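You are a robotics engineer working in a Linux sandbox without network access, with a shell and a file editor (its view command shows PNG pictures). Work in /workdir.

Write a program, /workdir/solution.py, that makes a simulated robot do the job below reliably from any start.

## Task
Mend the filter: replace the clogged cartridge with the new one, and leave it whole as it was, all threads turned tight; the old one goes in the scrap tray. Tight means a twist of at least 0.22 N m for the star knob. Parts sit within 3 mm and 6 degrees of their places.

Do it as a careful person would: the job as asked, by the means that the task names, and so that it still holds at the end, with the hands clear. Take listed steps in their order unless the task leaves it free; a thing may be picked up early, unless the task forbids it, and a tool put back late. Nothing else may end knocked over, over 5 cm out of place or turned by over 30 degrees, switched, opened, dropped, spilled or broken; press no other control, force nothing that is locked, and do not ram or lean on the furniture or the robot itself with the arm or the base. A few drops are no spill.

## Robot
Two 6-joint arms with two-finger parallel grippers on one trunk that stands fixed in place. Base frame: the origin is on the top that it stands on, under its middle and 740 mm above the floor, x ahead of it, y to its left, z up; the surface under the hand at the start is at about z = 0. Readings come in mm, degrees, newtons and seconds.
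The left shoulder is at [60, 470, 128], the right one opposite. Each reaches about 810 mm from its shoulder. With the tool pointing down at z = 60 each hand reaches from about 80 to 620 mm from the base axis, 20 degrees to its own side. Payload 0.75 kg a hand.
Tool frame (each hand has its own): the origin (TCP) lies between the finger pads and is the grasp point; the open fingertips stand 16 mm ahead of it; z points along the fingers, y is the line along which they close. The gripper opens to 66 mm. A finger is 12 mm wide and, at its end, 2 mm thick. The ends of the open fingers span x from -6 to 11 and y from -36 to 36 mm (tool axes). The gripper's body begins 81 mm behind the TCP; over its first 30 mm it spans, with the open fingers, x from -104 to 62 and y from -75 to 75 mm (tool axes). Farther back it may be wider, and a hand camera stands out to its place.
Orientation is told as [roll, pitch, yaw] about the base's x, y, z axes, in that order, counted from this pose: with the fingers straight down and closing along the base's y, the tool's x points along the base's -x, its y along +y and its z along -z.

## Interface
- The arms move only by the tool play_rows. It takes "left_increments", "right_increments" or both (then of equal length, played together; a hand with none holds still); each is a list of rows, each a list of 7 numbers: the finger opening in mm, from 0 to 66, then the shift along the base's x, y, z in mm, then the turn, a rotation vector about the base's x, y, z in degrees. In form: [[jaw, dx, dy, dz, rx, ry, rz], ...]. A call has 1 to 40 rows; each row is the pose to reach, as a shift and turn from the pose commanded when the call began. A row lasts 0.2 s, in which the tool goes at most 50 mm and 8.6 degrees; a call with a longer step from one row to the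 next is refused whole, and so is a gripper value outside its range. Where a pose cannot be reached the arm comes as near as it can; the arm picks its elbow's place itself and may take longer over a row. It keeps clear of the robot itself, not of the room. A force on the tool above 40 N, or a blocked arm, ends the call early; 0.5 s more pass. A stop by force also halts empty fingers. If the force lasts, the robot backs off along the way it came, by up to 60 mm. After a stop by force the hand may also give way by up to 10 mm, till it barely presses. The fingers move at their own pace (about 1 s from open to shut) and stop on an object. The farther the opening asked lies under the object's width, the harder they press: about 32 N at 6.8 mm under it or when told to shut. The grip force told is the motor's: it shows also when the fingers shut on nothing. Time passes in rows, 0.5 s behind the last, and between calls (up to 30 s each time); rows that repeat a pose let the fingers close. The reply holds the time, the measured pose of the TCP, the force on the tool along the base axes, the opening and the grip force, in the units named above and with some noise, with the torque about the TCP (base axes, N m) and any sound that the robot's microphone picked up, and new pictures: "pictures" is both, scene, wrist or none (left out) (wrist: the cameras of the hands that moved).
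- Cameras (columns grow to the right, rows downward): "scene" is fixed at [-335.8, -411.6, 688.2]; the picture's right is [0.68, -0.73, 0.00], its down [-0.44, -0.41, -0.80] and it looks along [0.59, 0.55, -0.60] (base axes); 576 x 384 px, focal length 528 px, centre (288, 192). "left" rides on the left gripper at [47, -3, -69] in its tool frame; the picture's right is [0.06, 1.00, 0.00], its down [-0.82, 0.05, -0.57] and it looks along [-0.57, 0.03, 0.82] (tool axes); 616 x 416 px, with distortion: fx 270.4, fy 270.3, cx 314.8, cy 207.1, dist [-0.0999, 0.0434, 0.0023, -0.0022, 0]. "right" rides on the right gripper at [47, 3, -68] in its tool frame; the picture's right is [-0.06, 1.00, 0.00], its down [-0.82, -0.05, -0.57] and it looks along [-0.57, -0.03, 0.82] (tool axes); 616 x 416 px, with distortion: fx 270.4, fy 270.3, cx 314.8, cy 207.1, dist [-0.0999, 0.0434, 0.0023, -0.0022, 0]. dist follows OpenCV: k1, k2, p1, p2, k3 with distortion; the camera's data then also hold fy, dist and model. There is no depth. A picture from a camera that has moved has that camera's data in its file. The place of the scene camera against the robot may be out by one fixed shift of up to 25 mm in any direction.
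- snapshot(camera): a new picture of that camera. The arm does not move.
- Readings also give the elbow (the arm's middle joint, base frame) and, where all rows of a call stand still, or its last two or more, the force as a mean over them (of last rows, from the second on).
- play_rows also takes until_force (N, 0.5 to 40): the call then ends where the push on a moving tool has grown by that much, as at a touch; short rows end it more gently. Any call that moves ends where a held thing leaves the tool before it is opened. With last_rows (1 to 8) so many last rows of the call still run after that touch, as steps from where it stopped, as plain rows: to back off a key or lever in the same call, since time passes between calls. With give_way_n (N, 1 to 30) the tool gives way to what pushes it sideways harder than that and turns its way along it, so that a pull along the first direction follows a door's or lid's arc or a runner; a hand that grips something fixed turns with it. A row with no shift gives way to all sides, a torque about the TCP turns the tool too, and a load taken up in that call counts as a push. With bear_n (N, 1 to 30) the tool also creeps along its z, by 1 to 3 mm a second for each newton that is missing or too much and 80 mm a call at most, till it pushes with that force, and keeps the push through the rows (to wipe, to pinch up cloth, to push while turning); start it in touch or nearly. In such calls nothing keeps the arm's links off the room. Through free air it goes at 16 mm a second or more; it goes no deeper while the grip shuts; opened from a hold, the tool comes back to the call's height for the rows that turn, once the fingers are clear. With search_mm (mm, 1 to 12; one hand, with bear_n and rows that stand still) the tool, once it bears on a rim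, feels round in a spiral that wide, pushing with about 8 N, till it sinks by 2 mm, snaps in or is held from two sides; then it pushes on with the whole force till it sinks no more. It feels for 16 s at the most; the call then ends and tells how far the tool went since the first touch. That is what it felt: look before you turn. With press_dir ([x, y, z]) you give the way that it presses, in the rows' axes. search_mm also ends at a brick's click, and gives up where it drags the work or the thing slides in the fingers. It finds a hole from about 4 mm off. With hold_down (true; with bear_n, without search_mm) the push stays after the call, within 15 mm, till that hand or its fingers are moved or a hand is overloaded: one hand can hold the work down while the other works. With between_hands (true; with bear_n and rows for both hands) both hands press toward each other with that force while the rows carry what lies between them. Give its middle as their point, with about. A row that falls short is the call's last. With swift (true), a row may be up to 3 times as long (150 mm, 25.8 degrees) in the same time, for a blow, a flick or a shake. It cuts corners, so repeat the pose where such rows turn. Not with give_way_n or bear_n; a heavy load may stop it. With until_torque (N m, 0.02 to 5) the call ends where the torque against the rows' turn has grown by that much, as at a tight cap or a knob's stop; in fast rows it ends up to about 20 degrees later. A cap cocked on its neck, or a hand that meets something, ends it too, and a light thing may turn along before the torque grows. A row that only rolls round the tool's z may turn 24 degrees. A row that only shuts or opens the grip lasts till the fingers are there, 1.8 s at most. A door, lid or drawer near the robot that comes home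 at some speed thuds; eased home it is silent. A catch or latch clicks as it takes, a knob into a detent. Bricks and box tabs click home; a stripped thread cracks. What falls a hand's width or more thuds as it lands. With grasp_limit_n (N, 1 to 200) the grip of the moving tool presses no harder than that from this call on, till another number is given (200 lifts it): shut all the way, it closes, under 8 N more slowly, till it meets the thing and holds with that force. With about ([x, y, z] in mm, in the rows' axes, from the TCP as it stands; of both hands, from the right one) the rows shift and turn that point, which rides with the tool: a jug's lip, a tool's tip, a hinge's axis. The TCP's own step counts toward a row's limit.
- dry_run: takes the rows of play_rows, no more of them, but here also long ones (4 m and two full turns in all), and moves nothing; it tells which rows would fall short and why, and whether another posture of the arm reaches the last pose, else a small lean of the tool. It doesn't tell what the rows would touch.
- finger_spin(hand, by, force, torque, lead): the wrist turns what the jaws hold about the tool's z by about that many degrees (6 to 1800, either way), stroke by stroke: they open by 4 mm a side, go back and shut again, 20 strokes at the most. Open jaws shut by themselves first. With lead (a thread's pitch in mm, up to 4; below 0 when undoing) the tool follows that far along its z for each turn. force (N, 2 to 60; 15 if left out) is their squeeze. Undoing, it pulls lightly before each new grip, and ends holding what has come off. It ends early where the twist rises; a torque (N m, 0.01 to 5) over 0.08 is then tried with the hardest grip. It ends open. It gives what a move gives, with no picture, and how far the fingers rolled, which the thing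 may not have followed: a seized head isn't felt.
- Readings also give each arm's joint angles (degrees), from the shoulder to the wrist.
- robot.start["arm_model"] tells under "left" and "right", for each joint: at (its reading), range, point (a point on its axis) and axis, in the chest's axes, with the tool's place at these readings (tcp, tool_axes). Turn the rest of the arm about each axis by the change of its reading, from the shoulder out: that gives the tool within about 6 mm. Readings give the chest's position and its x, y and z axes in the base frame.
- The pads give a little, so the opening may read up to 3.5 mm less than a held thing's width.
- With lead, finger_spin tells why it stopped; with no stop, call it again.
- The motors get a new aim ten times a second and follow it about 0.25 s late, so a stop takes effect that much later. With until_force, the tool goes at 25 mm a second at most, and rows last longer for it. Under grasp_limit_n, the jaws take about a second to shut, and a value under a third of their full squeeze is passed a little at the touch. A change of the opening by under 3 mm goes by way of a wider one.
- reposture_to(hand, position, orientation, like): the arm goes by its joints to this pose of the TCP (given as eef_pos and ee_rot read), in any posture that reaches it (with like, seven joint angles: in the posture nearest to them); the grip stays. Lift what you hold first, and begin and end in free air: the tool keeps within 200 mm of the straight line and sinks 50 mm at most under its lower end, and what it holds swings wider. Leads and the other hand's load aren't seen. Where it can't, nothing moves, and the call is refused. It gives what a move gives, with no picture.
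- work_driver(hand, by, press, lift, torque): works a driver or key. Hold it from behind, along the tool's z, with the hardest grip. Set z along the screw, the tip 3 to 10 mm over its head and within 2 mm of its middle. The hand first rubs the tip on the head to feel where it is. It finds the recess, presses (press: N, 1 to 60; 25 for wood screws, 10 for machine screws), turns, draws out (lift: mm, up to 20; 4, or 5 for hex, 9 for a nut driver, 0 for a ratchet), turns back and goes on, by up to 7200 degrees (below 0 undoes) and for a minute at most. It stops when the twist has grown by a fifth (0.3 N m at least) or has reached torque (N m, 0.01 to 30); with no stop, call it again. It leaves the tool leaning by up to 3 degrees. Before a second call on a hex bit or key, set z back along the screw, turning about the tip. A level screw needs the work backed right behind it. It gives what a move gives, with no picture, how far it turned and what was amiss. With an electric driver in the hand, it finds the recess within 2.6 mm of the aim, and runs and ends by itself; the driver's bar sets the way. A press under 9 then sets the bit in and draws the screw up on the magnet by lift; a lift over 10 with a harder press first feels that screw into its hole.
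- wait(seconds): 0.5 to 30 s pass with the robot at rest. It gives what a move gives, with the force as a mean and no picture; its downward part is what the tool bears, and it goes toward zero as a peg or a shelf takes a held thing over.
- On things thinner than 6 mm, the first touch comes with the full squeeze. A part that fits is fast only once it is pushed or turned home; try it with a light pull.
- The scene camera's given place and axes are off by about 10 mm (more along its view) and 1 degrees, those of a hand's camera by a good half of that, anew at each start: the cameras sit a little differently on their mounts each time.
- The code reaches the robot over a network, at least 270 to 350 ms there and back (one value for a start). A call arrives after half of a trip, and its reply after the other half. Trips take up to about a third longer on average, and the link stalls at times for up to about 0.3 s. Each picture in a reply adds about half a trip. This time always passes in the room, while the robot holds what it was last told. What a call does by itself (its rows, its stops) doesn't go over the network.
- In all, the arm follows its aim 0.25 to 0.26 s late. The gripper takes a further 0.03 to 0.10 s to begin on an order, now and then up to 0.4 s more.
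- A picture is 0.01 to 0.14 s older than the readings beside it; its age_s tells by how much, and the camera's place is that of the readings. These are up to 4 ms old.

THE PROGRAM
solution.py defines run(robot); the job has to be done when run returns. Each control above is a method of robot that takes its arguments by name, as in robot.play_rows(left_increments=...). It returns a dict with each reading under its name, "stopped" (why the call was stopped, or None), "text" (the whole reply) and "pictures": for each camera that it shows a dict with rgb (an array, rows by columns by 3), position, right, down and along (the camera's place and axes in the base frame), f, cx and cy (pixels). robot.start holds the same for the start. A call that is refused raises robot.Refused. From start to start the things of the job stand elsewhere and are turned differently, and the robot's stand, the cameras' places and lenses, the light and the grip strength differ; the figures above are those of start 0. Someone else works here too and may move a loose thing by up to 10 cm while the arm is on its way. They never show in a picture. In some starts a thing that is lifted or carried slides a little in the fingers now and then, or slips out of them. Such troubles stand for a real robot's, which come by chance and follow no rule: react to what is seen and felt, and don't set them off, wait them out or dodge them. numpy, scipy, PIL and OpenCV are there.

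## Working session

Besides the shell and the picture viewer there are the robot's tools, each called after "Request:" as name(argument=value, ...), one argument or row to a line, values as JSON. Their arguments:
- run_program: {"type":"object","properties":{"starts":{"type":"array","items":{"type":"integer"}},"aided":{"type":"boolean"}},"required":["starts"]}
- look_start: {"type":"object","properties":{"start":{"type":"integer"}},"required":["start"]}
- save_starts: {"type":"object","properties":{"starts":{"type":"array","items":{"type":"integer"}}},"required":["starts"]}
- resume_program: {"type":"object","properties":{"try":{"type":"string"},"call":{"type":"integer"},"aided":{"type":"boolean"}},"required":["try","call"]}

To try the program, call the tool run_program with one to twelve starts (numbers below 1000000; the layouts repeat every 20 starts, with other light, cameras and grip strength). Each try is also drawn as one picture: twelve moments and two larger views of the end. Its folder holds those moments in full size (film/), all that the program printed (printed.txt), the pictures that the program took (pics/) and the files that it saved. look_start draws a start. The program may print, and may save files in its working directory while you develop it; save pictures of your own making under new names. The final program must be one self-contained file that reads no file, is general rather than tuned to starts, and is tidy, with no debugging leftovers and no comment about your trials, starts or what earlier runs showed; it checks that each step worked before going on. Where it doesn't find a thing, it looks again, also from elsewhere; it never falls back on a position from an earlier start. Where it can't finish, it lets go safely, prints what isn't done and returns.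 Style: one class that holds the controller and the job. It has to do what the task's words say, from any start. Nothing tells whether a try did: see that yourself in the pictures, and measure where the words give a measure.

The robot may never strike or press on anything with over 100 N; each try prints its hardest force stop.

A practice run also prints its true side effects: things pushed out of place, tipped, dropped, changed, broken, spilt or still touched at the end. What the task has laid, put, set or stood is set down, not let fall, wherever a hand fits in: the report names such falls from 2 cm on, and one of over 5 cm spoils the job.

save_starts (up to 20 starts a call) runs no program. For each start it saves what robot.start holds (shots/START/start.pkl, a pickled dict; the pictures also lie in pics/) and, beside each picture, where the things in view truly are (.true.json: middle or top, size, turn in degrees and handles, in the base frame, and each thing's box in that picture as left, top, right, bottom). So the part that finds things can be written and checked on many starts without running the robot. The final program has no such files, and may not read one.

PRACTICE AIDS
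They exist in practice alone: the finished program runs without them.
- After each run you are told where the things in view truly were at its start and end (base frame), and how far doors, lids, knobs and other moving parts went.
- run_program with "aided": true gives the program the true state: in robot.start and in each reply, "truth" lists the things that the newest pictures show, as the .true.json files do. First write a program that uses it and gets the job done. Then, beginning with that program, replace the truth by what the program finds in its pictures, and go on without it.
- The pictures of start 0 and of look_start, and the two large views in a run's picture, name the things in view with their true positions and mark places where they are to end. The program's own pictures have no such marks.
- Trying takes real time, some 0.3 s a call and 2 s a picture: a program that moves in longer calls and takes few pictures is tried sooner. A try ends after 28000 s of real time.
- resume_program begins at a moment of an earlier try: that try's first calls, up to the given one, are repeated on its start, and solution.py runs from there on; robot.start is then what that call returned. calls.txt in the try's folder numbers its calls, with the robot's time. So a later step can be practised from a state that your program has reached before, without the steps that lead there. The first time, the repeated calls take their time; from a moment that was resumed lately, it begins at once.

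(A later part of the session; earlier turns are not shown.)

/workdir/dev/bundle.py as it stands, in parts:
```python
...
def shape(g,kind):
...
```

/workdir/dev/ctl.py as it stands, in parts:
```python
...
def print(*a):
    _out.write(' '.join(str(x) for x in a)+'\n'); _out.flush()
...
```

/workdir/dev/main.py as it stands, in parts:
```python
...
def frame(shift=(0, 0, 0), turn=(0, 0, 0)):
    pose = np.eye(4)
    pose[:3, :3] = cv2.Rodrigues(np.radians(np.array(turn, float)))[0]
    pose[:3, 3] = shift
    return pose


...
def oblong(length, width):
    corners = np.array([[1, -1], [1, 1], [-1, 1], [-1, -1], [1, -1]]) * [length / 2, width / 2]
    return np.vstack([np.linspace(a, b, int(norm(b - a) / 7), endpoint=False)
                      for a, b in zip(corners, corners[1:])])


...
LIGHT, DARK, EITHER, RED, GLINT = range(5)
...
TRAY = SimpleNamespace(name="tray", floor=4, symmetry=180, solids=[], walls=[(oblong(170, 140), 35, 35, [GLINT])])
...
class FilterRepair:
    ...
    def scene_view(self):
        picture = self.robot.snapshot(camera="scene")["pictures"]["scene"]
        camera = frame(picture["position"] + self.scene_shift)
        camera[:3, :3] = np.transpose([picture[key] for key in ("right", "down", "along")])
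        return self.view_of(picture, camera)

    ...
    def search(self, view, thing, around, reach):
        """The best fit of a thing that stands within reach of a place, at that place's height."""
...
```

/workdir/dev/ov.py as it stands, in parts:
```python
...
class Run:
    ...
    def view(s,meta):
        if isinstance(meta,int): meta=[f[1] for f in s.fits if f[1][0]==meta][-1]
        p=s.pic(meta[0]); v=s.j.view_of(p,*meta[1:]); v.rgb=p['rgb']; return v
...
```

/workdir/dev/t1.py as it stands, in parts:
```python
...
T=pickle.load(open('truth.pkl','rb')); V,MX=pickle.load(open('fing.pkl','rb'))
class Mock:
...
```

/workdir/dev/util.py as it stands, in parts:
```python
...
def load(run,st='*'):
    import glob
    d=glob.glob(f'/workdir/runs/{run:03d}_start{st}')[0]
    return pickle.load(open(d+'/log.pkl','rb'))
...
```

```bash
cd /workdir; sed -n 660,960p dev/main.py
```

```text
        return pose

    def look_again(self, arm, part):
        score, pose = self.search(self.hand_view(arm), part, self.where[part.name], 10)
        if score < FOUND or apart(pose, self.where[part.name]) > 8:
            raise RuntimeError("it is not where it was")
        self.where[part.name] = pose

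    def approach(self, arm, part, roll=0):
        """Brings the open fingers down round the part."""
        grasp = self.grasp_for(arm, part)
        arm.jaw = OPEN
        self.travel(arm, up(part.height - part.grip + FINGERTIP + 15) @ self.grip_pose(arm, part, roll) @ grasp)
        self.look_again(arm, part)
        goal = self.grip_pose(arm, part, roll) @ grasp
        self.align(arm, at_height(goal, self.pose(arm)[2, 3]), within=2)
        self.go(arm, goal, pace=8)

    def close_on(self, arm, part, roll=0):
        """Centres the open fingers on the part and shuts them."""
        self.look_again(arm, part)
        pose = self.grip_pose(arm, part, roll)
        self.align(arm, pose @ self.grasp_for(arm, part), within=1.2)
        self.set_jaws(arm, 0)
        self.check_width(arm, part)
        arm.hold = inv(self.pose(arm)) @ pose

    def has(self, arm, part):
        return -6 < self.now[f"{arm.name}_gripper_width"] - part.width < 6

    def check_width(self, arm, part):
        if not self.has(arm, part):
            raise RuntimeError("it is not between the fingers")

    def check_hold(self, arm):
        """Measures how the held part sits in the fingers, and gives its pose."""
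        part, tool = arm.held, self.pose(arm)
        self.check_width(arm, part)
        view, pivot = self.hand_view(arm), part.grip - 8
        score, pose = self.fit(view, part, tool @ arm.hold, HELD, pivot=pivot)
        if score < 0.6:
            slides = [tool @ arm.hold @ frame((across, 0, pivot - down)) @ tip(angle) @ up(-pivot)
                      for across in (0, -5, 5) for down in (0, -5, 5, 10) for angle in (0, -12, 12, -25, 25)]
            other = self.best_fit(view, part, slides, HELD, pivot=pivot)
            if other[0] > score + 0.06:
                score, pose = other
        if score < FOUND:
            raise RuntimeError("it sits badly in the fingers")
        arm.hold = inv(tool) @ pose
        return pose

    def carrying(self, arm, place):
        """The tool's pose that has the held part upright at this place."""
        return self.upright(arm, place, inv(arm.hold)) @ inv(arm.hold)

    def pick_up(self, arm, part):
        """Takes the part from the filter or from the table, and lifts it clear."""
        fitted = self.near_filter(part) and self.in_filter(arm, part)
        if not fitted:
            self.find(arm, part)
        if fitted and part is KNOB:
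            self.unscrew(arm)
        else:
            self.approach(arm, part)
            self.close_on(arm, part)
        arm.held = part
        self.lift(arm, pace=8 if fitted else 20)
        self.check_hold(arm)

    def lift(self, arm, pace):
        self.go(arm, at_height(self.pose(arm) @ arm.hold, CLEAR) @ inv(arm.hold), pace)

    def set_down(self, arm, place, above):
        """Lowers the held part till it stands at this place, lets go and draws back."""
        self.go(arm, self.carrying(arm, up(above) @ place), pace=10)
        part, height = arm.held, self.check_hold(arm)[2, 3]
        goal = self.carrying(arm, place)
        for offset in np.r_[np.arange(2, height - place[2, 3], 7)[::-1], -3, -6, -9]:
            self.go(arm, up(offset) @ goal, pace=5)
            short = self.pose(arm)[2, 3] - goal[2, 3] - offset
            if short > 4 or offset < 0 and (short > 2 or self.now[f"{arm.name}_contact_force"][2] > 7):
                break
        if abs(offset + short) > 5 and abs((self.check_hold(arm) - place)[2, 3]) > 5:
            raise RuntimeError("it does not come down where it should")
        self.where[part.name] = place
        self.let_go(arm, part)

    def let_go(self, arm, part):
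        self.ease(arm)
        arm.held = None
        self.set_jaws(arm, min(OPEN, part.width + 20))
        self.go(arm, up(40) @ self.pose(arm), pace=12)
        self.set_jaws(arm, OPEN)

    def slip_over_rod(self, arm):
        """Touches the rod with the held part, each time where its hole is then likeliest, till it goes on."""
        part, rod = arm.held, self.where[BOWL.name]
        offsets = grid(49, 0.25)
        odds = (1 + norm(offsets, axis=1) ** 2) ** -2
        for _ in range(10):
            likeliest = offsets[ndimage.gaussian_filter(odds.reshape(49, 49), 2.5).argmax()]
            goal = self.carrying(arm, frame(likeliest) @ rod @ up(part.catch + 5))
            self.go(arm, goal, pace=8)
            self.align(arm, goal, within=0.5)
            self.go(arm, up(-11) @ goal, pace=5)
            foot = (self.check_hold(arm) - rod)[:3, 3]
            if foot[2] < part.catch - 3.3:
                if norm(foot[:2]) > 5:
                    break
                return frame((*foot[:2] / 2, 0)) @ rod
            odds *= 1 - 0.85 * np.exp(-(norm((offsets - foot)[:, :2], axis=1) / part.play) ** 2)
        raise RuntimeError("it does not go over the rod")

    # ---------------------------------------------------------------- the knob's thread

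    def regrip(self, arm, turned):
        self.set_jaws(arm, KNOB.width + 18)
        self.roll(arm, -turned)

    def knob_rise(self):
        """How far the knob, as last seen, stands above its seat."""
        return (self.where[KNOB.name] - self.where[BOWL.name])[2, 3] - KNOB.seat

    def twist(self, arm):
        return self.now[f"{arm.name}_wrist_torque"][2]

    def unscrew(self, arm):
        """Turns the knob off its thread and ends holding it."""
        self.approach(arm, KNOB, -STROKE / 2)
        strokes_at_top = 0
        for _ in range(18):
            self.close_on(arm, KNOB, -STROKE / 2)
            self.roll(arm, STROKE)
            strokes_at_top += self.knob_rise() > THREAD - 1
            if strokes_at_top >= 2:
                start = self.pose(arm)
                self.go(arm, up(5) @ start, pace=3)
                if (self.pose(arm) - start)[2, 3] > 2 and self.now[f"{arm.name}_contact_force"][2] > -10:
                    return
                self.ease(arm)
            self.regrip(arm, STROKE)
        raise RuntimeError("it does not come off its thread")

    def tighten(self, arm):
        """Runs the knob down its thread, the last of the way in short steps, till it is tight."""
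        self.approach(arm, KNOB, STROKE / 2)
        for _ in range(18):
            self.close_on(arm, KNOB, STROKE / 2)
            if self.knob_rise() > THREAD - 0.7:
                self.go(arm, up(-2) @ self.pose(arm))
            step = STROKE if self.knob_rise() > 1.6 else 12
            for _ in range(STROKE // step):
                self.roll(arm, -step, until_torque=TIGHT)
                if self.twist(arm) > TIGHT:
                    self.now = self.robot.wait(seconds=1)
                if self.twist(arm) > TIGHT:
                    self.let_go(arm, KNOB)
                    return
            self.regrip(arm, -STROKE)
        raise RuntimeError("it does not get tight")

    # ---------------------------------------------------------------- the job

    def park(self, arm, part):
        if not arm.held:
            self.pick_up(arm, part)
        spot = self.free_spot(arm)
        self.travel(arm, self.carrying(arm, up(105) @ spot))
        self.set_down(arm, spot, above=20)

    def scrap(self, arm, part):
        self.find(arm, TRAY)
        tray = self.where[TRAY.name]
        self.pick_up(arm, part)
        self.travel(arm, self.carrying(arm, at_height(tray, 105)))
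        self.set_down(arm, at_height(level(tray), TRAY.floor), above=48)
        self.find(arm, part)
        self.find(arm, TRAY)
        if np.any(np.abs((inv(self.where[TRAY.name]) @ self.where[part.name])[:2, 3]) > [70, 55]):
            raise RuntimeError("it is not in the tray")

    def install(self, arm, part):
        if not self.in_filter(arm, part):
            self.pick_up(arm, part)
            self.travel(arm, self.carrying(arm, self.where[BOWL.name] @ up(CLEAR)))
            self.check_hold(arm)
            if self.locate_rod(self.hand_view(arm, past_load=True), part.over) < 0.0:
                raise RuntimeError("the filter is not where it was")
            self.set_down(arm, self.slip_over_rod(arm) @ up(part.seat + THREAD * (part is KNOB)), above=12 * (part is not KNOB))
            if not self.in_filter(arm, part):
                raise RuntimeError("it does not sit in its place")
        if part is KNOB:
            self.tighten(arm)
            if not self.in_filter(arm, KNOB) or self.knob_rise() > 2:
                self.pick_up(arm, KNOB)
                raise RuntimeError("it jams before it is down")

    def recover(self, arm):
        """Gets the hand empty and up, putting down whatever it still holds."""
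        if arm.held:
            self.set_jaws(arm, 0)
            self.where[arm.held.name] = self.pose(arm)
            if self.has(arm, arm.held):
                self.lift(arm, pace=8)
                self.park(arm, arm.held)
            arm.held = None
        self.ease(arm)
        self.set_jaws(arm, OPEN)
        self.go(arm, at_height(self.pose(arm), max(self.pose(arm)[2, 3], 205)), pace=12)

    def persist(self, step, arm, part):
        for attempt in range(6):
            try:
                if attempt:
                    self.recover(arm)
                return step(arm, part)
            except RuntimeError as trouble:
                print(f"{part.name}: {trouble}")
        raise LookupError(f"the {part.name} went wrong time and again")

    def survey(self):
        """Finds the things and calibrates the arms; gives the arm by the new cartridge, then the other."""
        views = [self.scene_view()]
        for arm in self.arms:
            self.settle(arm)
            self.rest(arm)
            self.calibrate_mount(arm)
        views.append(self.scene_view())
        for thing in (self.stacked(COVER, KNOB), NEW):
            self.where[thing.name] = best(self.search(view, thing, frame((200, 0, 0)), 400 if thing is NEW else 240)
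                                          for view in views)[1]
        seen = self.where[BOWL.name]
        fitter, helper = sorted(self.arms, key=lambda arm: apart(arm.base, self.where[NEW.name]))
        for arm, tour in ((helper, TOUR[:3]), (fitter, TOUR)):
            self.calibrate(arm, tour)
            self.rest(arm)
            self.map_room(arm)
        self.scene_shift = (self.where[BOWL.name] - seen)[:3, 3]
        self.where.update({part.name: self.where[BOWL.name] for part in (OLD, COVER, KNOB)})
        self.find(fitter, NEW)
        return fitter, helper

    def run(self):
        to_do = ["take off the knob", "take off the cover", "put the clogged cartridge in the tray",
                 "fit the new cartridge", "refit the cover", "tighten the knob"]
        try:
            fitter, helper = self.survey()
            for step, arm, part in ((self.park, fitter, KNOB), (self.park, fitter, COVER), (self.scrap, helper, OLD),
                                    (self.install, fitter, NEW), (self.install, fitter, COVER),
                                    (self.install, fitter, KNOB)):
                self.rest(helper if arm is fitter else fitter)
                self.persist(step, arm, part)
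                print("Done:", to_do.pop(0))
        except (RuntimeError, LookupError, self.robot.Refused) as trouble:
            print(f"Stopped: {trouble}. Not done: {', '.join(to_do)}.")
        for arm in self.arms:
            try:
                self.recover(arm)
                self.rest(arm)
            except (RuntimeError, self.robot.Refused) as trouble:
                print(f"The {arm.name} hand is not clear: {trouble}.")


def run(robot):
    FilterRepair(robot).run()
```

```bash
cd /workdir/dev; for f in wrap.py mk.sh ed.py s2.sh ov.py replay.py mv.py t1.py; do echo "=== $f"; cat $f; done | head -400
```

```text
=== wrap.py


import pickle, time, traceback, copy
np.set_printoptions(precision=1, suppress=True, linewidth=200)
OUTF = open("out.txt", "w")


def strip(o):
    o = dict(o)
    o["pictures"] = {c: {**p, "rgb": cv2.imencode(".png", p["rgb"])[1]} for c, p in (o.get("pictures") or {}).items()}
    return o


class Tap:
    def __init__(s, robot):
        s.r, s.start, s.Refused = robot, robot.start, robot.Refused
        s.log, s.clock, s.truth = [("start", {}, strip(robot.start))], 0, {}

    def __getattr__(s, name):
        def call(**kw):
            try:
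                o = getattr(s.r, name)(**kw)
            except s.Refused as e:
                print("REFUSED", name, e, file=OUTF, flush=True)
                raise
            s.log.append((name, kw, strip(o)))
            s.clock = o.get("clock", s.clock)
            if o.get("stopped") or o.get("heard"):
                print(f"   !! #{len(s.log) - 1} stopped={o.get('stopped')} heard={o.get('heard')}", file=OUTF, flush=True)
            if o.get("pictures"):
                s.truth = {t["name"]: t for t in o.get("truth") or []}
            return o
        return call


TRUE = {"filter": "oil filter bowl", "knob": "star knob", "tray": "scrap tray", "cover": "filter cover"}


def short(x):
    if callable(x):
        return "fn"
    if isinstance(x, SimpleNamespace):
        return getattr(x, "name", "view")
    if isinstance(x, np.ndarray) and x.shape == (4, 4):
        z = x[:3, 2] * np.sign(x[2, 2])
        return f"{x[:3, 3]}t{np.degrees(z[:2])}b{bearing(x[:, 0]):.0f}"
    if isinstance(x, (tuple, list)):
        return "(" + ",".join(short(y) for y in x[:6]) + ")"
    if isinstance(x, (float, np.floating)):
        return f"{x:.2f}"
    return str(x)


class Dev(FilterRepair):
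    depth = 0
    fits = []
    states = []

    def say(self, text):
        print(f"#{len(self.robot.log) - 1:4d} {self.robot.clock:5.0f}s " + "  " * self.depth + text, file=OUTF, flush=True)

    def view_of(self, picture, camera, blanks=()):
        view = super().view_of(picture, camera, blanks)
        view.meta = (len(self.robot.log) - 1, camera, blanks)
        return view

    def feel(self, arm):
        n = self.now
        return (f"{short(self.pose(arm))} F{np.array(n[arm.name + '_contact_force'])} Tz {n[arm.name + '_wrist_torque'][2]:.2f}"
                f" w {n[arm.name + '_gripper_width']:.1f}")


def traced(name, enter):
    def method(self, *a, **k):
        args = ",".join(short(x) for x in a if short(x) != "view" and not (name in ("best_fit", "learn_errors") and isinstance(x, list)))
        if name == "persist":
            Dev.states.append((len(self.robot.log) - 1, copy.deepcopy({k: v for k, v in vars(self).items() if k not in ("robot", "now")})))
        if enter:
            self.say(f"{name}({args})")
        self.depth += 1
        try:
            r = getattr(FilterRepair, name)(self, *a, **k)
        except Exception as e:
            self.depth -= 1
            self.say(f"{name} RAISED {type(e).__name__} {e}")
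            raise
        self.depth -= 1
        if not enter:
            extra = ""
            if name in ("search", "check_hold", "locate_rod"):
                thing = a[1] if name == "search" else a[0].held if name == "check_hold" else BOWL
                t = self.robot.truth.get(TRUE.get(thing.name, thing.name))
                if name == "locate_rod":
                    extra = " " + short(self.where["filter"])
                if t:
                    extra += f"  TRUE {np.array(t.get('centre', t.get('top')))}"
                if name == "check_hold":
                    extra += f" sc {self.last_score:.2f} hold {short(a[0].hold)} F{np.array(self.now[a[0].name + '_contact_force'])}"
            elif a and hasattr(a[0], "axes") and r is None:
                r = self.feel(a[0])
            self.say(f"{name}({args}) -> {short(r)}{extra}")
        if name in ("search", "best_fit"):
            self.last_score = r[0]
        if name == "search":
            Dev.fits.append((name, a[0].meta, a[1:], k, r, self.robot.truth))
        return r
    setattr(Dev, name, method)


def logged_fit(self, view, thing, guess, *a, **k):
    r = FilterRepair.fit(self, view, thing, guess, *a, **k)
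    if traceback.extract_stack(limit=2)[0].name != "<genexpr>":
        self.last_score = r[0]
        Dev.fits.append(("fit", view.meta, (thing, guess, *a), k, r, self.robot.truth))
    return r


def logged_best(self, view, thing, guesses, *a, **k):
    r = FilterRepair.best_fit(self, view, thing, guesses, *a, **k)
    if traceback.extract_stack(limit=2)[0].name != "search":
        self.last_score = r[0]
        Dev.fits.append(("best_fit", view.meta, (thing, guesses, *a), k, r, self.robot.truth))
    return r


Dev.fit, Dev.best_fit = logged_fit, logged_best
LEAVES = "search check_hold locate_rod learn_errors go align roll set_jaws ease free_spot nudge".split()
ENTER = "survey calibrate map_room find in_filter approach pick_up set_down let_go slip_over_rod unscrew tighten park scrap install recover persist stand_up turn_over".split()
for name_ in LEAVES + ENTER:
    if hasattr(FilterRepair, name_):
        traced(name_, name_ not in LEAVES)


def run(robot):
    tap = Tap(robot)
    try:
        Dev(tap).run()
    except Exception:
        traceback.print_exc(file=OUTF)
        print(traceback.format_exc()[-900:])
    finally:
        OUTF.flush()
        print("clock", tap.clock, "calls", len(tap.log), "cpu", round(time.process_time()))
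        pickle.dump(dict(log=tap.log, fits=Dev.fits, states=Dev.states), open("dev.pkl", "wb"))
=== mk.sh
cat /workdir/dev/main.py /workdir/dev/wrap.py > /workdir/solution.py && cd /tmp && python -c "
import sys; sys.path.insert(0,'/workdir'); sys.dont_write_bytecode=True; import solution"
=== ed.py
def sub(*pairs,path='/workdir/dev/main.py'):
    s=open(path).read()
    for a,b in zip(pairs[::2],pairs[1::2]):
        assert s.count(a)==1,(s.count(a),a)
        s=s.replace(a,b)
    open(path,'w').write(s)
def method(name,text,path='/workdir/dev/main.py'):
    import re
    s=open(path).read()
    m=re.search(r'(    @staticmethod\n)?    def %s\(.*?\n(?=\n    (def |@|# ---)|\n\n\S|\Z)'%name,s,re.S); assert m,name
    open(path,'w').write(s[:m.start()]+text.lstrip('\n')+s[m.end()+(0 if text else 1):])
=== s2.sh
sh show.sh $1 $2 $3 $4 "rest\(|persist|set_jaws|close_on|find\(|nudge|${5:-XXXX}" | sed 's/\(go\|align\)(\([a-z]*\),\(\[[^]]*\]\)[^>]*>/\1 \3/; s/(right,\?/(/; s/(left,\?/(/; s/b-\?[0-9]\+//g; s/ Tz [-0-9.]*\( w .*\)/\1/' | cut -c1-170 | head -${N:-70}
=== ov.py
import sys,glob,pickle,importlib
from main import *
from util import sheet
from PIL import Image
np.set_printoptions(precision=1,suppress=True,linewidth=200)
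class Run:
    def __init__(s,run,st='*'):
        s.d=glob.glob(f'/workdir/runs/{run:03d}_start{st}')[0]; D=pickle.load(open(s.d+'/dev.pkl','rb'))
        s.log,s.fits,s.states=D['log'],D['fits'],D['states']
        s.j=FilterRepair(SimpleNamespace(start=s.log[0][2]))
    def pic(s,n):
        c,p=list(s.log[n][2]['pictures'].items())[0]; p=dict(p); p['rgb']=cv2.imdecode(p['rgb'],1); return p
    def view(s,meta):
        if isinstance(meta,int): meta=[f[1] for f in s.fits if f[1][0]==meta][-1]
        p=s.pic(meta[0]); v=s.j.view_of(p,*meta[1:]); v.rgb=p['rgb']; return v
    def at(s,n): return [f for f in s.fits if f[1][0]==n]
COL=[(255,255,0),(0,255,255),(0,255,0),(255,0,255),(255,128,0)]
def overlay(j,v,items,sc=1,crop=None,gamma=0.8):
    im=(255*(v.rgb/255.)**gamma).astype(np.uint8); im[v.clear==0]=im[v.clear==0]*0.7+np.array([0,0,70])
    im=cv2.resize(im,None,fx=sc,fy=sc,interpolation=cv2.INTER_CUBIC)
    for th,pose in items:
        _,looks,px,_=j.expect(v,th,pose)
        for l,u in zip(looks,px): cv2.circle(im,tuple(np.round(((u+.5)*sc-.5)*16).astype(int)),int(12*sc**.5),COL[l],-1,cv2.LINE_AA,4)
    if crop: im=im[crop[1]*sc:crop[3]*sc,crop[0]*sc:crop[2]*sc]
    return np.ascontiguousarray(im[::-1,::-1] if v.rgb.shape[0]==416 else im)
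if __name__=='__main__':
    ims=[];L=[]; import os; os.system('rm -f /tmp/a.png')
    for spec in sys.argv[1:]:
        run,st,ns=spec.split(':'); R=Run(int(run),st)
        for n in map(int,ns.split(',')):
            while not R.log[n][2]['pictures']: n+=1
            F=R.at(n)
            if F: ims.append(overlay(R.j,R.view(n),[(f[2][0],f[4][1]) for f in F])); L.append(f'{st}#{n} '+' '.join(f'{f[2][0].name[:5]} {f[4][0]:.2f}' for f in F))
            else:
                im=R.pic(n)['rgb']; ims.append(np.ascontiguousarray(im[::-1,::-1] if im.shape[0]==416 else im)); L.append(f'{st}#{n}')
    sheet(ims,'/tmp/a.png',min(len(ims),2 if len(ims)==4 else 3),L)
=== replay.py
from ov import *
import main
PARTS={p.name:p for p in (NEW,OLD,COVER,KNOB,TRAY)}
names=sys.argv[1].split(',')
for spec in sys.argv[2:]:
    run,st=spec.split(':'); R=Run(int(run),st); j=R.j
    for kind,meta,a,k,r,truth in R.fits:
        nm=getattr(a[0],'name','')
        if nm[:3] not in names: continue
        v=R.view(meta); sc,p=getattr(j,kind)(v,PARTS[nm],*a[1:],**k); ex=''
        if 'cartr' in nm:
            c=np.median(j.sample(v.rgb,j.project(v, moved(r[1], np.insert(ring(18, 16), 2, 90, axis=1)))),0); ex='r/b %.2f'%(c[0]/c[2])
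        print(st,meta[0],kind[:4],nm[:5],'%.2f -> %.2f'%(r[0],sc),(p-r[1])[:3,3],np.degrees((p-r[1])[:2,2]),ex)
=== mv.py
from ov import *
import re
for d in sorted(glob.glob(f'/workdir/runs/{int(sys.argv[1]):03d}_start*')):
    st=d.split('start')[1]; R=Run(int(sys.argv[1]),st); ph={}
    for l in open(d+'/out.txt'):
        m=re.match(r'#\s*(\d+)\s+\d+s\s+(unscrew|tighten|park|scrap|install)\(\w+,?(\w*)',l)
        if m: ph[int(m[1])]=m[2][:4]+m[3][:3]
    out=[];last={}
    for i,(n,k,o) in enumerate(R.log):
        for t in (o.get('truth') or []) if o['pictures'] else []:
            nm=t['name']
            if nm in('oil filter bowl','scrap tray','oil filter leaflet') or nm in('star knob','filter cover','new cartridge') and t['foot_top_z'][0]<1:
                c=np.r_[t['centre'][:2],t['yaw']]
                if nm in last and np.abs(c-last[nm]).max()>(0.5 if 'bowl' in nm else 4): out.append(f"#{i}{ph[max([x for x in ph if x<i] or [min(ph)])]}:{'' if 'bowl' in nm else nm}{(c-last[nm]).astype(int).tolist()}".replace(', ',','))
                last[nm]=c
    print(st,' '.join(out)[:700])
=== t1.py
from main import *
import pickle,time,sys
from util import sheet
np.set_printoptions(precision=1,suppress=True,linewidth=200)
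T=pickle.load(open('truth.pkl','rb')); V,MX=pickle.load(open('fing.pkl','rb'))
class Mock:
    def __init__(s,d): s.start=d; s.cur=d
    def snapshot(s,camera): return s.cur
if __name__=='__main__':
  for s in range(int(sys.argv[1]),20,2):
    d=pickle.load(open(f'../shots/{s}/start.pkl','rb')); j=FilterRepair(Mock(d)); v=j.scene_view(); out=[]
    for th,nm in((j.stacked(COVER,KNOB),'oil filter bowl'),(NEW,'new cartridge'),(TRAY,'scrap tray')):
        t=time.time(); sc,p=j.search(v,th,frame((200,0,0)),400)
        out.append('%.2f %s %4.0f %.0fs'%(sc,(p[:2,3]-T[s].get(nm,{'centre':[0,0]})['centre'][:2]).round(),bearing(p[:,0]),time.time()-t))
    for a in j.arms:
        m=a.mount; j.calibrate_mount(a); e=inv(m)@a.mount; out.append(str(np.r_[e[:3,3],turn_of(e)]-MX[(s,a.name)]))
    print(s,' | '.join(out),flush=True)
```

```bash
cd /workdir; ls runs | tail -30; ls runs/015_start14; cat runs/015_start14/printed.txt | head -20; du -sh runs; df -h . | tail -1
```

```text
003_start11
003_start14
003_start3
003_start6
003_start9
004_start0
005_start0
006_start0
006_start3
007_start0
008_start0
009_start0
010_start0
011_start0
012_start0
013_start0
013_start4
014_start0
014_start3
014_start4
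015_start0
015_start1
015_start12
015_start14
015_start2
015_start5
015_start6
015_start7
015_start8
015_start9
calls.txt
dev.pkl
film
film.png
out.txt
pics
printed.txt
solution.py
Done: take off the knob
Done: take off the cover
Stopped: the tray is not to be found. Not done: put the clogged cartridge in the tray, fit the new cartridge, refit the cover, tighten the knob.
clock 403.8 calls 178 cpu 44
1.4G	runs
/dev/vda        252G  2.9G   79G   4% /
```

```bash
cd /workdir/dev; grep -n "search(tray" ../runs/015_start14/out.txt | cut -c1-200 | head -20; python ov.py 015:14:$(grep "search(tray" ../runs/015_start14/out.txt | head -4 | sed 's/#\s*\([0-9]*\).*/\1/' | paste -sd,) 015:0:$(grep "search(tray" ../runs/015_start0/out.txt | head -2 | sed 's/#\s*\([0-9]*\).*/\1/' | paste -sd,)
```

```text
223:# 146   326s       search(tray,[ 190. -260.    0.]t[0. 0.]b0,230) -> (0.53,[  59.4 -184.6    1. ]t[ 0.3 -0.1]b76)
226:# 149   336s       search(tray,[  59.4 -184.6    0. ]t[ 0.3 -0.1]b76,120) -> (0.27,[  69.4 -181.4    0.6]t[ 0.  -0.1]b76)  TRUE [  66. -181.   18.]
228:# 151   340s       search(tray,[ 138.7 -254.     0. ]t[0. 0.]b70,200) -> (0.17,[  70.6 -177.9   -0.9]t[-0.  -0.1]b75)  TRUE [  66. -181.   18.]
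230:# 153   345s       search(tray,[ 259.2 -355.1    0. ]t[0. 0.]b30,200) -> (0.37,[  66.1 -186.5   -1.4]t[-0.   0.2]b76)  TRUE [  66. -181.   18.]
232:# 155   350s       search(tray,[  66.1 -186.5    0. ]t[-0.   0.2]b76,120) -> (0.26,[  70.  -181.8    0.7]t[ 0.  -0.1]b76)  TRUE [  66. -181.   18.]
234:# 157   354s       search(tray,[ 190. -113.    0.]t[0. 0.]b70,200) -> (0.21,[  74.  -164.8   -2.5]t[-0.1  0. ]b76)  TRUE [  66. -181.   18.]
236:# 159   359s       search(tray,[ 371.3 -252.1    0. ]t[0. 0.]b35,200) -> (0.12,[ 570.9 -104.7    0.9]t[ 0.1 -0.2]b89)  TRUE [  66. -181.   18.]
238:# 161   364s       search(tray,[ 286.5 -510.     0. ]t[0. 0.]b-10,200) -> (0.13,[ 478.6 -320.8   -0.7]t[ 0. -0.]b12)
240:# 163   372s       search(tray,[394.2 -71.8   0. ]t[0. 0.]b50,200) -> (0.12,[599.2  67.    0.7]t[ 0.1 -0.2]b89)  TRUE [  66. -181.   18.]
242:# 165   376s       search(tray,[237.9  18.5   0. ]t[0. 0.]b70,200) -> (0.24,[ 34.3 112.8   0.2]t[-0.   0.1]b-3)  TRUE [  66. -181.   18.]
244:# 167   384s       search(tray,[ 440.  -470.1    0. ]t[0. 0.]b0,200) -> (0.15,[ 383.5 -659.4   -0.4]t[ 0. -0.]b-1)
246:# 169   389s       search(tray,[ 531.3 -250.3    0. ]t[0. 0.]b25,200) -> (0.12,[670.7 -94.7   1.5]t[-0.  -0.1]b90)
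```

View /tmp/a.png

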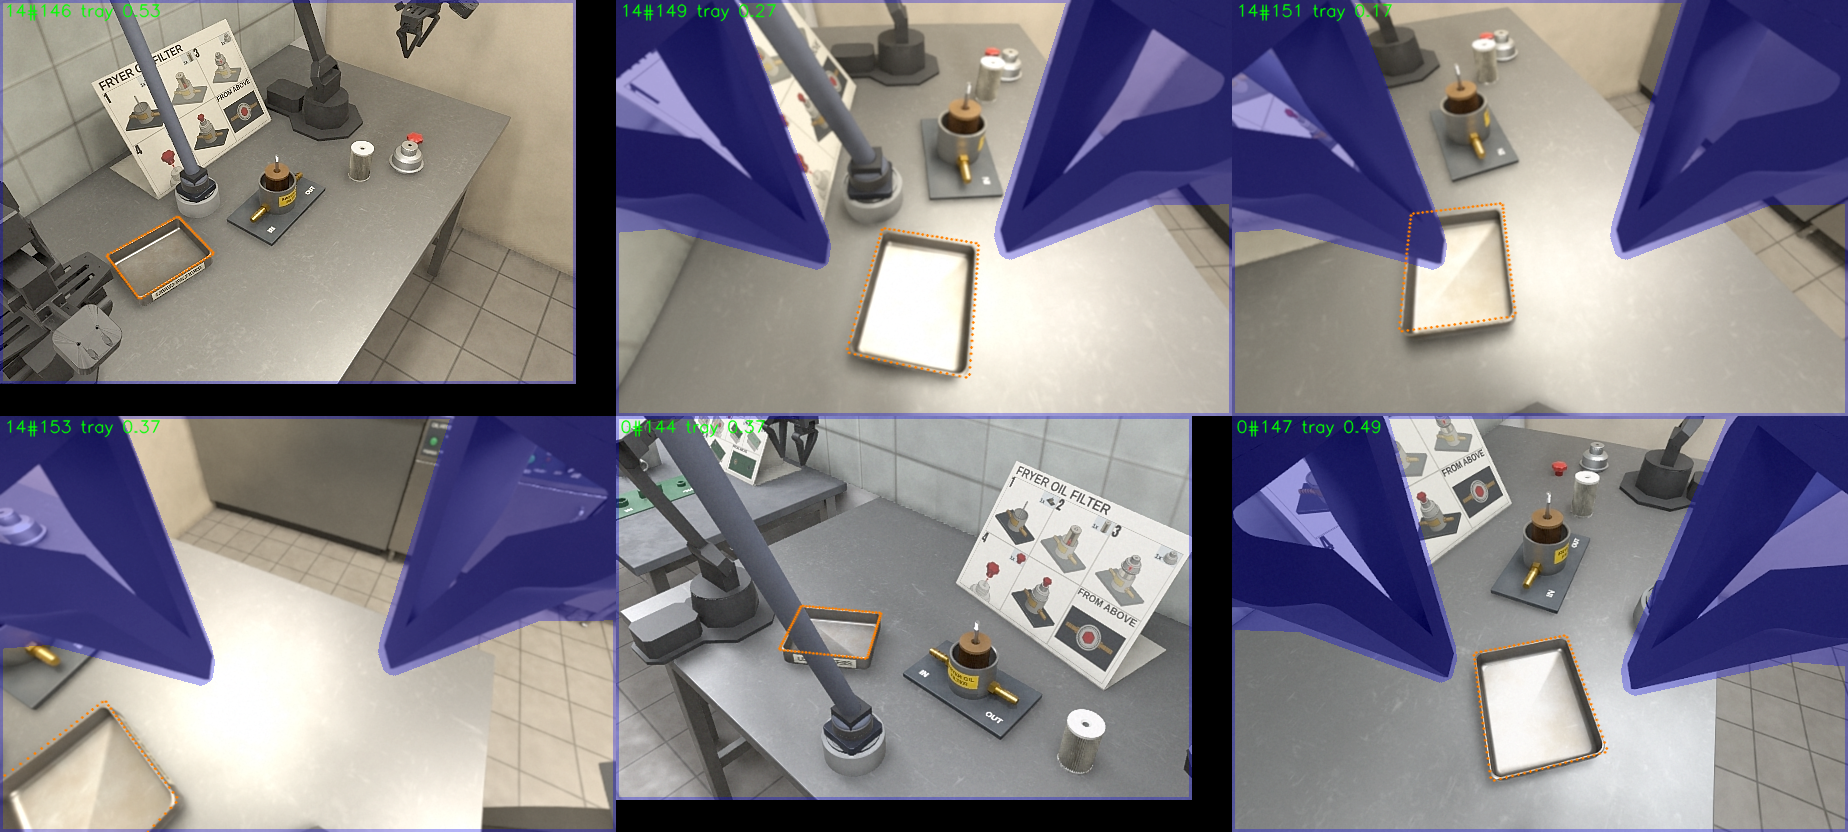

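```bash
cd /workdir/dev; cat > t7.py <<'E'
from ov import *
V={'glint':[(oblong(170,140),35,35,[GLINT])],
   'dark':[(oblong(168,138),0,35,[DARK])],
   'darktop':[(oblong(166,136),35,35,[DARK])],
   'floor':[(oblong(162,132),4,4,[LIGHT])],
   'top+floor':[(oblong(166,136),35,35,[DARK]),(oblong(162,132),4,4,[LIGHT])],
   'all':[(oblong(170,140),35,35,[GLINT]),(oblong(166,136),35,35,[DARK]),(oblong(162,132),4,4,[LIGHT])]}
print(list(V))
for st in sys.argv[1:]:
    R=Run(15,st); j=R.j; n=0
    for kind,meta,a,k,r,truth in R.fits:
        if getattr(a[0],'name','')!='tray': continue
        n+=1
        if n>9: break
        v=R.view(meta); out=[]
        t=[x for x in R.log[0][2]['truth'] if x['name']=='scrap tray']
        c=np.array(truth['scrap tray']['centre'][:2]) if 'scrap tray' in truth else np.array(t[0]['centre'][:2]) if t else np.array([66,-181])
        for nm,w in V.items():
            sc,p=j.search(v,SimpleNamespace(**{**vars(TRAY),'walls':w}),*a[1:])
            out.append('%.2f/%3.0f'%(sc,norm(p[:2,3]-c)))
        print(st,meta[0],'scene' if v.rgb.shape[0]==384 else 'wrist',' '.join(out),flush=True)
E
export OMP_NUM_THREADS=1; (python t7.py 14 0 1 2 > /tmp/o1 &  python t7.py 5 6 7 8 9 12 > /tmp/o2; wait); cat /tmp/o1 /tmp/o2 | head -70
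```

```text
['glint', 'dark', 'darktop', 'floor', 'top+floor', 'all']
14 146 scene 0.53/  7 0.54/ 10 0.23/ 12 0.52/  8 0.34/ 10 0.37/  9
14 149 wrist 0.27/  3 0.49/  8 0.60/  9 0.47/  4 0.60/  3 0.48/  3
14 151 wrist 0.17/  6 0.55/ 10 0.54/ 15 0.59/  3 0.16/  8 0.23/  3
14 153 wrist 0.37/  6 0.48/ 11 0.44/ 17 0.14/139 0.08/  7 0.13/ 12
14 155 wrist 0.26/  4 0.44/  9 0.56/  3 0.60/  2 0.60/  4 0.47/  4
14 157 wrist 0.21/ 18 0.58/  7 0.59/  4 0.33/ 20 0.37/  4 0.31/  5
14 159 wrist 0.12/511 0.48/503 0.48/500 0.25/368 0.14/500 0.13/511
14 161 wrist 0.13/436 0.27/661 0.54/505 0.26/636 0.11/492 0.12/495
14 163 wrist 0.12/588 0.42/520 0.42/500 0.21/402 0.15/569 0.12/490
0 144 scene 0.37/ 19 0.38/ 18 0.21/234 0.29/212 -0.01/251 0.01/220
0 147 wrist 0.49/  6 0.71/  6 0.73/  8 0.75/  3 0.71/  6 0.66/  6
0 149 wrist 0.50/  6 0.68/  7 0.78/  6 0.71/  4 0.59/  7 0.56/  6
0 182 wrist 0.46/  6 0.68/  7 0.81/  6 0.72/  3 0.60/  6 0.55/  6
1 145 scene 0.43/  5 0.46/  8 0.22/275 0.35/  6 0.08/  8 0.23/  6
1 148 wrist 0.49/ 10 0.74/ 11 0.79/ 10 0.83/ 11 0.62/  9 0.56/ 10
1 168 wrist 0.49/ 10 0.69/  9 0.79/ 10 0.83/ 12 0.61/ 10 0.56/ 10
1 203 wrist 0.44/ 10 0.76/ 11 0.79/ 10 0.83/ 11 0.61/ 10 0.54/ 10
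2 258 scene 0.51/ 12 0.70/ 13 0.30/360 0.38/ 10 0.20/ 12 0.32/ 12
2 261 wrist 0.52/  6 0.46/  8 0.82/  6 0.65/  3 0.68/  7 0.61/  6
2 263 wrist 0.54/  7 0.79/  6 0.81/  7 0.55/  7 0.47/  7 0.47/  7
2 298 wrist 0.50/  6 0.82/  5 0.82/  6 0.77/  3 0.43/  6 0.45/  6
['glint', 'dark', 'darktop', 'floor', 'top+floor', 'all']
5 150 scene 0.50/  7 0.42/  4 0.24/254 0.46/ 10 0.19/  4 0.28/  7
5 153 wrist 0.53/  5 0.50/  6 0.77/  5 0.74/  4 0.55/  6 0.54/  5
5 184 wrist 0.53/  5 0.58/  9 0.79/  5 0.75/  4 0.55/  6 0.54/  5
6 146 scene 0.27/231 0.20/132 0.27/227 0.20/305 0.07/294 0.03/296
6 149 wrist 0.45/ 12 0.45/  9 0.54/  7 0.07/154 0.05/ 17 0.13/ 21
6 151 wrist 0.51/  7 0.45/  8 0.75/  7 0.81/  6 0.57/  7 0.54/  7
6 182 wrist 0.48/  7 0.59/  7 0.76/  7 0.76/  8 0.56/  7 0.53/  7
7 147 scene 0.52/  7 0.63/  8 0.42/400 0.54/  8 0.20/  6 0.30/  6
7 150 wrist 0.34/ 10 0.76/ 11 0.78/ 10 0.41/  8 0.59/ 10 0.49/ 10
7 183 wrist 0.36/  9 0.79/ 11 0.79/  9 0.78/ 12 0.59/ 10 0.51/ 10
8 151 scene 0.47/ 10 0.61/  2 0.32/375 0.40/  6 0.29/  3 0.31/  5
8 154 wrist 0.56/  7 0.69/  7 0.75/  6 0.75/  2 0.53/  6 0.53/  6
8 184 wrist 0.56/  6 0.73/  7 0.78/  6 0.77/  2 0.52/  6 0.52/  6
9 149 scene 0.63/ 14 0.50/ 22 0.53/ 49 0.48/ 12 0.32/ 16 0.31/ 49
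9 152 wrist 0.48/  4 0.60/  5 0.76/  4 0.37/  3 0.69/  4 0.61/  4
9 154 wrist 0.48/  4 0.57/  4 0.78/  4 0.30/  7 0.59/  4 0.55/  4
9 189 wrist 0.46/  4 0.49/  5 0.77/  4 0.81/  7 0.58/  4 0.54/  4
12 164 scene 0.37/  7 0.37/  8 0.24/ 37 0.29/ 34 0.15/ 12 0.07/173
12 167 wrist 0.57/  4 0.59/  9 0.80/  5 0.80/  7 0.56/  5 0.57/  5
12 201 wrist 0.48/  5 0.73/  7 0.81/  5 0.81/  7 0.59/  5 0.55/  5
```

```bash
cd /workdir/dev; python - <<'E'
import re
s=open('t7.py').read()
s=re.sub(r"V=\{.*?\}\nprint","""V={'glint':[(oblong(170,140),35,35,[GLINT])],
   'hole':[(oblong(162,132)[::-1],4,35,[LIGHT])],
   'dark+hole':[(oblong(167,137),0,35,[DARK]),(oblong(162,132)[::-1],4,35,[LIGHT])],
   'dark+hole2':[(oblong(167,137),0,35,[DARK]),(oblong(164,134)[::-1],3,33,[LIGHT])],
   'dark+hole3':[(oblong(166,136),0,35,[DARK]),(oblong(160,130)[::-1],4,33,[LIGHT])],
   'all':[(oblong(170,140),35,35,[GLINT]),(oblong(167,137),0,35,[DARK]),(oblong(162,132)[::-1],4,35,[LIGHT])]}
print""",s,flags=re.S)
s=s.replace("for st in sys.argv[1:]:","for st in sys.argv[1:] if __name__=='__main__' else []:")
open('t7.py','w').write(s)
E
cat > t8.py <<'E'
from t1 import *
from t7 import V
for s in range(int(sys.argv[1]),20,2):
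    d=pickle.load(open(f'../shots/{s}/start.pkl','rb')); j=FilterRepair(Mock(d)); v=j.scene_view(); out=[]
    c=np.array(T[s].get('scrap tray',{'centre':[0,0]})['centre'][:2])
    for nm,w in V.items():
        sc,p=j.search(v,SimpleNamespace(**{**vars(TRAY),'walls':w}),frame((190,260*np.sign(c[1]),0)),230)
        out.append('%.2f/%3.0f'%(sc,norm(p[:2,3]-c)))
    print(s,c,' '.join(out),flush=True)
E
export OMP_NUM_THREADS=1; ( (python t7.py 14 0 1 2; python t8.py 0) > /tmp/o1 &  (python t7.py 5 6 7 8 9 12; python t8.py 1) > /tmp/o2; wait); cat /tmp/o1 /tmp/o2 | head -70
```

```text
['glint', 'hole', 'dark+hole', 'dark+hole2', 'dark+hole3', 'all']
14 146 scene 0.53/  7 0.23/180 0.28/  7 0.39/  8 0.27/  7 0.38/  7
14 149 wrist 0.27/  3 0.43/  8 0.58/  6 0.48/  5 0.63/  5 0.40/  3
14 151 wrist 0.17/  6 0.28/  4 0.36/  6 0.35/  5 0.47/  6 0.34/  1
14 153 wrist 0.37/  6 0.20/  9 0.26/ 14 0.27/ 11 0.30/  9 0.33/ 11
14 155 wrist 0.26/  4 0.40/  3 0.61/  5 0.54/  4 0.63/  6 0.47/  5
14 157 wrist 0.21/ 18 0.38/  9 0.54/  1 0.39/  4 0.53/  2 0.40/  2
14 159 wrist 0.12/511 0.31/556 0.12/520 0.11/505 0.10/519 0.13/501
14 161 wrist 0.13/436 0.27/626 0.11/607 0.08/621 0.12/660 0.08/620
14 163 wrist 0.12/588 0.35/484 0.30/526 0.19/520 0.21/526 0.17/528
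0 144 scene 0.37/ 19 0.19/212 0.10/ 16 0.03/266 0.08/ 17 0.18/ 17
0 147 wrist 0.49/  6 0.59/  5 0.67/  7 0.54/  6 0.65/  7 0.59/  6
0 149 wrist 0.50/  6 0.65/  8 0.70/  7 0.72/  7 0.71/  7 0.60/  7
0 182 wrist 0.46/  6 0.64/  8 0.69/  7 0.70/  7 0.68/  7 0.59/  7
1 145 scene 0.43/  5 0.32/ 13 0.31/  6 0.34/  7 0.31/ 15 0.34/  6
1 148 wrist 0.49/ 10 0.62/  9 0.70/ 10 0.73/ 10 0.71/ 11 0.61/ 11
1 168 wrist 0.49/ 10 0.64/ 10 0.70/ 11 0.72/ 11 0.71/ 11 0.62/ 11
1 203 wrist 0.44/ 10 0.63/ 10 0.72/ 11 0.73/ 11 0.72/ 11 0.62/ 11
2 258 scene 0.51/ 12 0.32/ 15 0.44/ 12 0.55/ 12 0.46/ 11 0.39/ 12
2 261 wrist 0.52/  6 0.39/  9 0.67/  6 0.53/  6 0.68/  9 0.60/  6
2 263 wrist 0.54/  7 0.49/  3 0.67/  6 0.51/  7 0.69/  6 0.57/  7
2 298 wrist 0.50/  6 0.47/  2 0.64/  6 0.50/  6 0.70/  6 0.56/  6
['glint', 'hole', 'dark+hole', 'dark+hole2', 'dark+hole3', 'all']
0 [150. 224.] 0.34/ 17 0.23/188 0.11/ 16 0.11/ 16 0.09/ 14 0.17/ 18
2 [256. 180.] 0.52/ 39 0.21/ 34 0.42/ 39 0.54/ 39 0.45/ 37 0.38/ 39
4 [0 0] 0.45/211 0.22/430 0.04/478 0.04/486 0.04/202 0.08/190
6 [263. 239.] 0.42/ 31 0.28/151 0.11/ 24 0.10/ 23 0.10/ 97 0.07/ 46
8 [304. 263.] 0.46/  6 0.23/ 19 0.19/ 10 0.21/  8 0.24/  8 0.22/  3
10 [236. 202.] 0.56/ 37 0.20/187 0.19/ 54 0.30/ 37 0.19/ 53 0.32/ 37
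12 [ 129. -209.] 0.40/ 26 0.26/ 19 0.21/ 48 0.21/ 48 0.21/ 48 0.15/ 47
14 [0 0] 0.49/188 0.22/174 0.23/189 0.40/189 0.25/190 0.25/188
16 [162. 277.] 0.49/ 46 0.20/184 0.12/191 0.15/191 0.18/193 0.23/ 26
18 [198. 252.] 0.31/ 29 0.24/176 0.15/ 31 0.28/ 30 0.11/ 30 0.20/ 29
['glint', 'hole', 'dark+hole', 'dark+hole2', 'dark+hole3', 'all']
5 150 scene 0.50/  7 0.31/ 26 0.30/  5 0.30/  1 0.29/  4 0.37/  2
5 153 wrist 0.53/  5 0.66/  5 0.44/  8 0.50/  7 0.69/  4 0.52/  5
5 184 wrist 0.53/  5 0.66/  5 0.70/  5 0.59/  6 0.70/  4 0.61/  5
6 146 scene 0.27/231 0.19/189 0.03/194 0.03/196 0.01/290 0.02/274
6 149 wrist 0.45/ 12 0.05/230 0.12/  9 0.12/  8 0.42/ 10 0.29/ 14
6 151 wrist 0.51/  7 0.62/  6 0.38/  8 0.45/  8 0.60/  6 0.47/  6
6 182 wrist 0.48/  7 0.58/  6 0.62/  7 0.66/  7 0.64/  7 0.55/  7
7 147 scene 0.52/  7 0.23/331 0.43/  8 0.48/  7 0.36/  8 0.31/  7
7 150 wrist 0.34/ 10 0.49/ 12 0.70/ 11 0.69/ 11 0.70/ 10 0.55/ 11
7 183 wrist 0.36/  9 0.44/ 11 0.71/ 11 0.69/ 11 0.73/ 10 0.51/ 10
8 151 scene 0.47/ 10 0.19/ 32 0.26/ 10 0.31/  4 0.25/  8 0.25/  5
8 154 wrist 0.56/  7 0.66/  4 0.62/  4 0.49/  8 0.61/  4 0.53/  5
8 184 wrist 0.56/  6 0.61/  4 0.61/  3 0.62/  3 0.58/  4 0.55/  4
9 149 scene 0.63/ 14 0.24/218 0.18/ 40 0.11/ 31 0.19/ 31 0.18/ 38
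9 152 wrist 0.48/  4 0.52/ 16 0.49/  4 0.45/  4 0.51/  5 0.49/  5
9 154 wrist 0.48/  4 0.58/  3 0.67/  6 0.69/  5 0.66/  5 0.54/  5
9 189 wrist 0.46/  4 0.55/  3 0.68/  6 0.69/  6 0.67/  5 0.52/  5
12 164 scene 0.37/  7 0.27/ 34 0.26/ 16 0.23/  7 0.23/ 10 0.16/  6
12 167 wrist 0.57/  4 0.63/ 11 0.43/  4 0.56/  4 0.45/  4 0.48/  6
12 201 wrist 0.48/  5 0.63/ 11 0.68/  6 0.65/  7 0.70/  6 0.60/  7
['glint', 'hole', 'dark+hole', 'dark+hole2', 'dark+hole3', 'all']
1 [162. 208.] 0.42/  6 0.37/  4 0.33/  4 0.39/  4 0.32/ 19 0.39/  4
3 [289. 230.] 0.41/ 12 0.19/158 0.01/415 0.04/  4 0.04/  7 0.14/  4
5 [156. 243.] 0.50/ 20 0.22/  5 0.34/ 19 0.32/ 21 0.30/ 18 0.34/ 19
7 [0 0] 0.51/232 0.44/420 0.43/233 0.48/233 0.35/233 0.32/233
9 [223. 219.] 0.62/ 14 0.25/204 0.21/291 0.20/290 0.19/289 0.16/ 18
11 [275. 281.] 0.52/ 23 0.20/156 0.34/ 20 0.30/ 21 0.22/ 23 0.33/ 20
13 [232. 199.] 0.58/ 24 0.23/ 31 0.11/373 0.13/373 0.14/374 0.21/ 25
15 [305. 249.] 0.47/ 13 0.19/142 0.37/  8 0.40/ 11 0.35/  9 0.36/ 10
17 [261. 259.] 0.47/ 35 0.36/ 42 0.46/ 38 0.49/ 34 0.49/ 36 0.32/ 37
19 [240. 273.] 0.47/ 17 0.31/ 14 0.19/ 18 0.29/ 21 0.21/ 19 0.27/ 19
```

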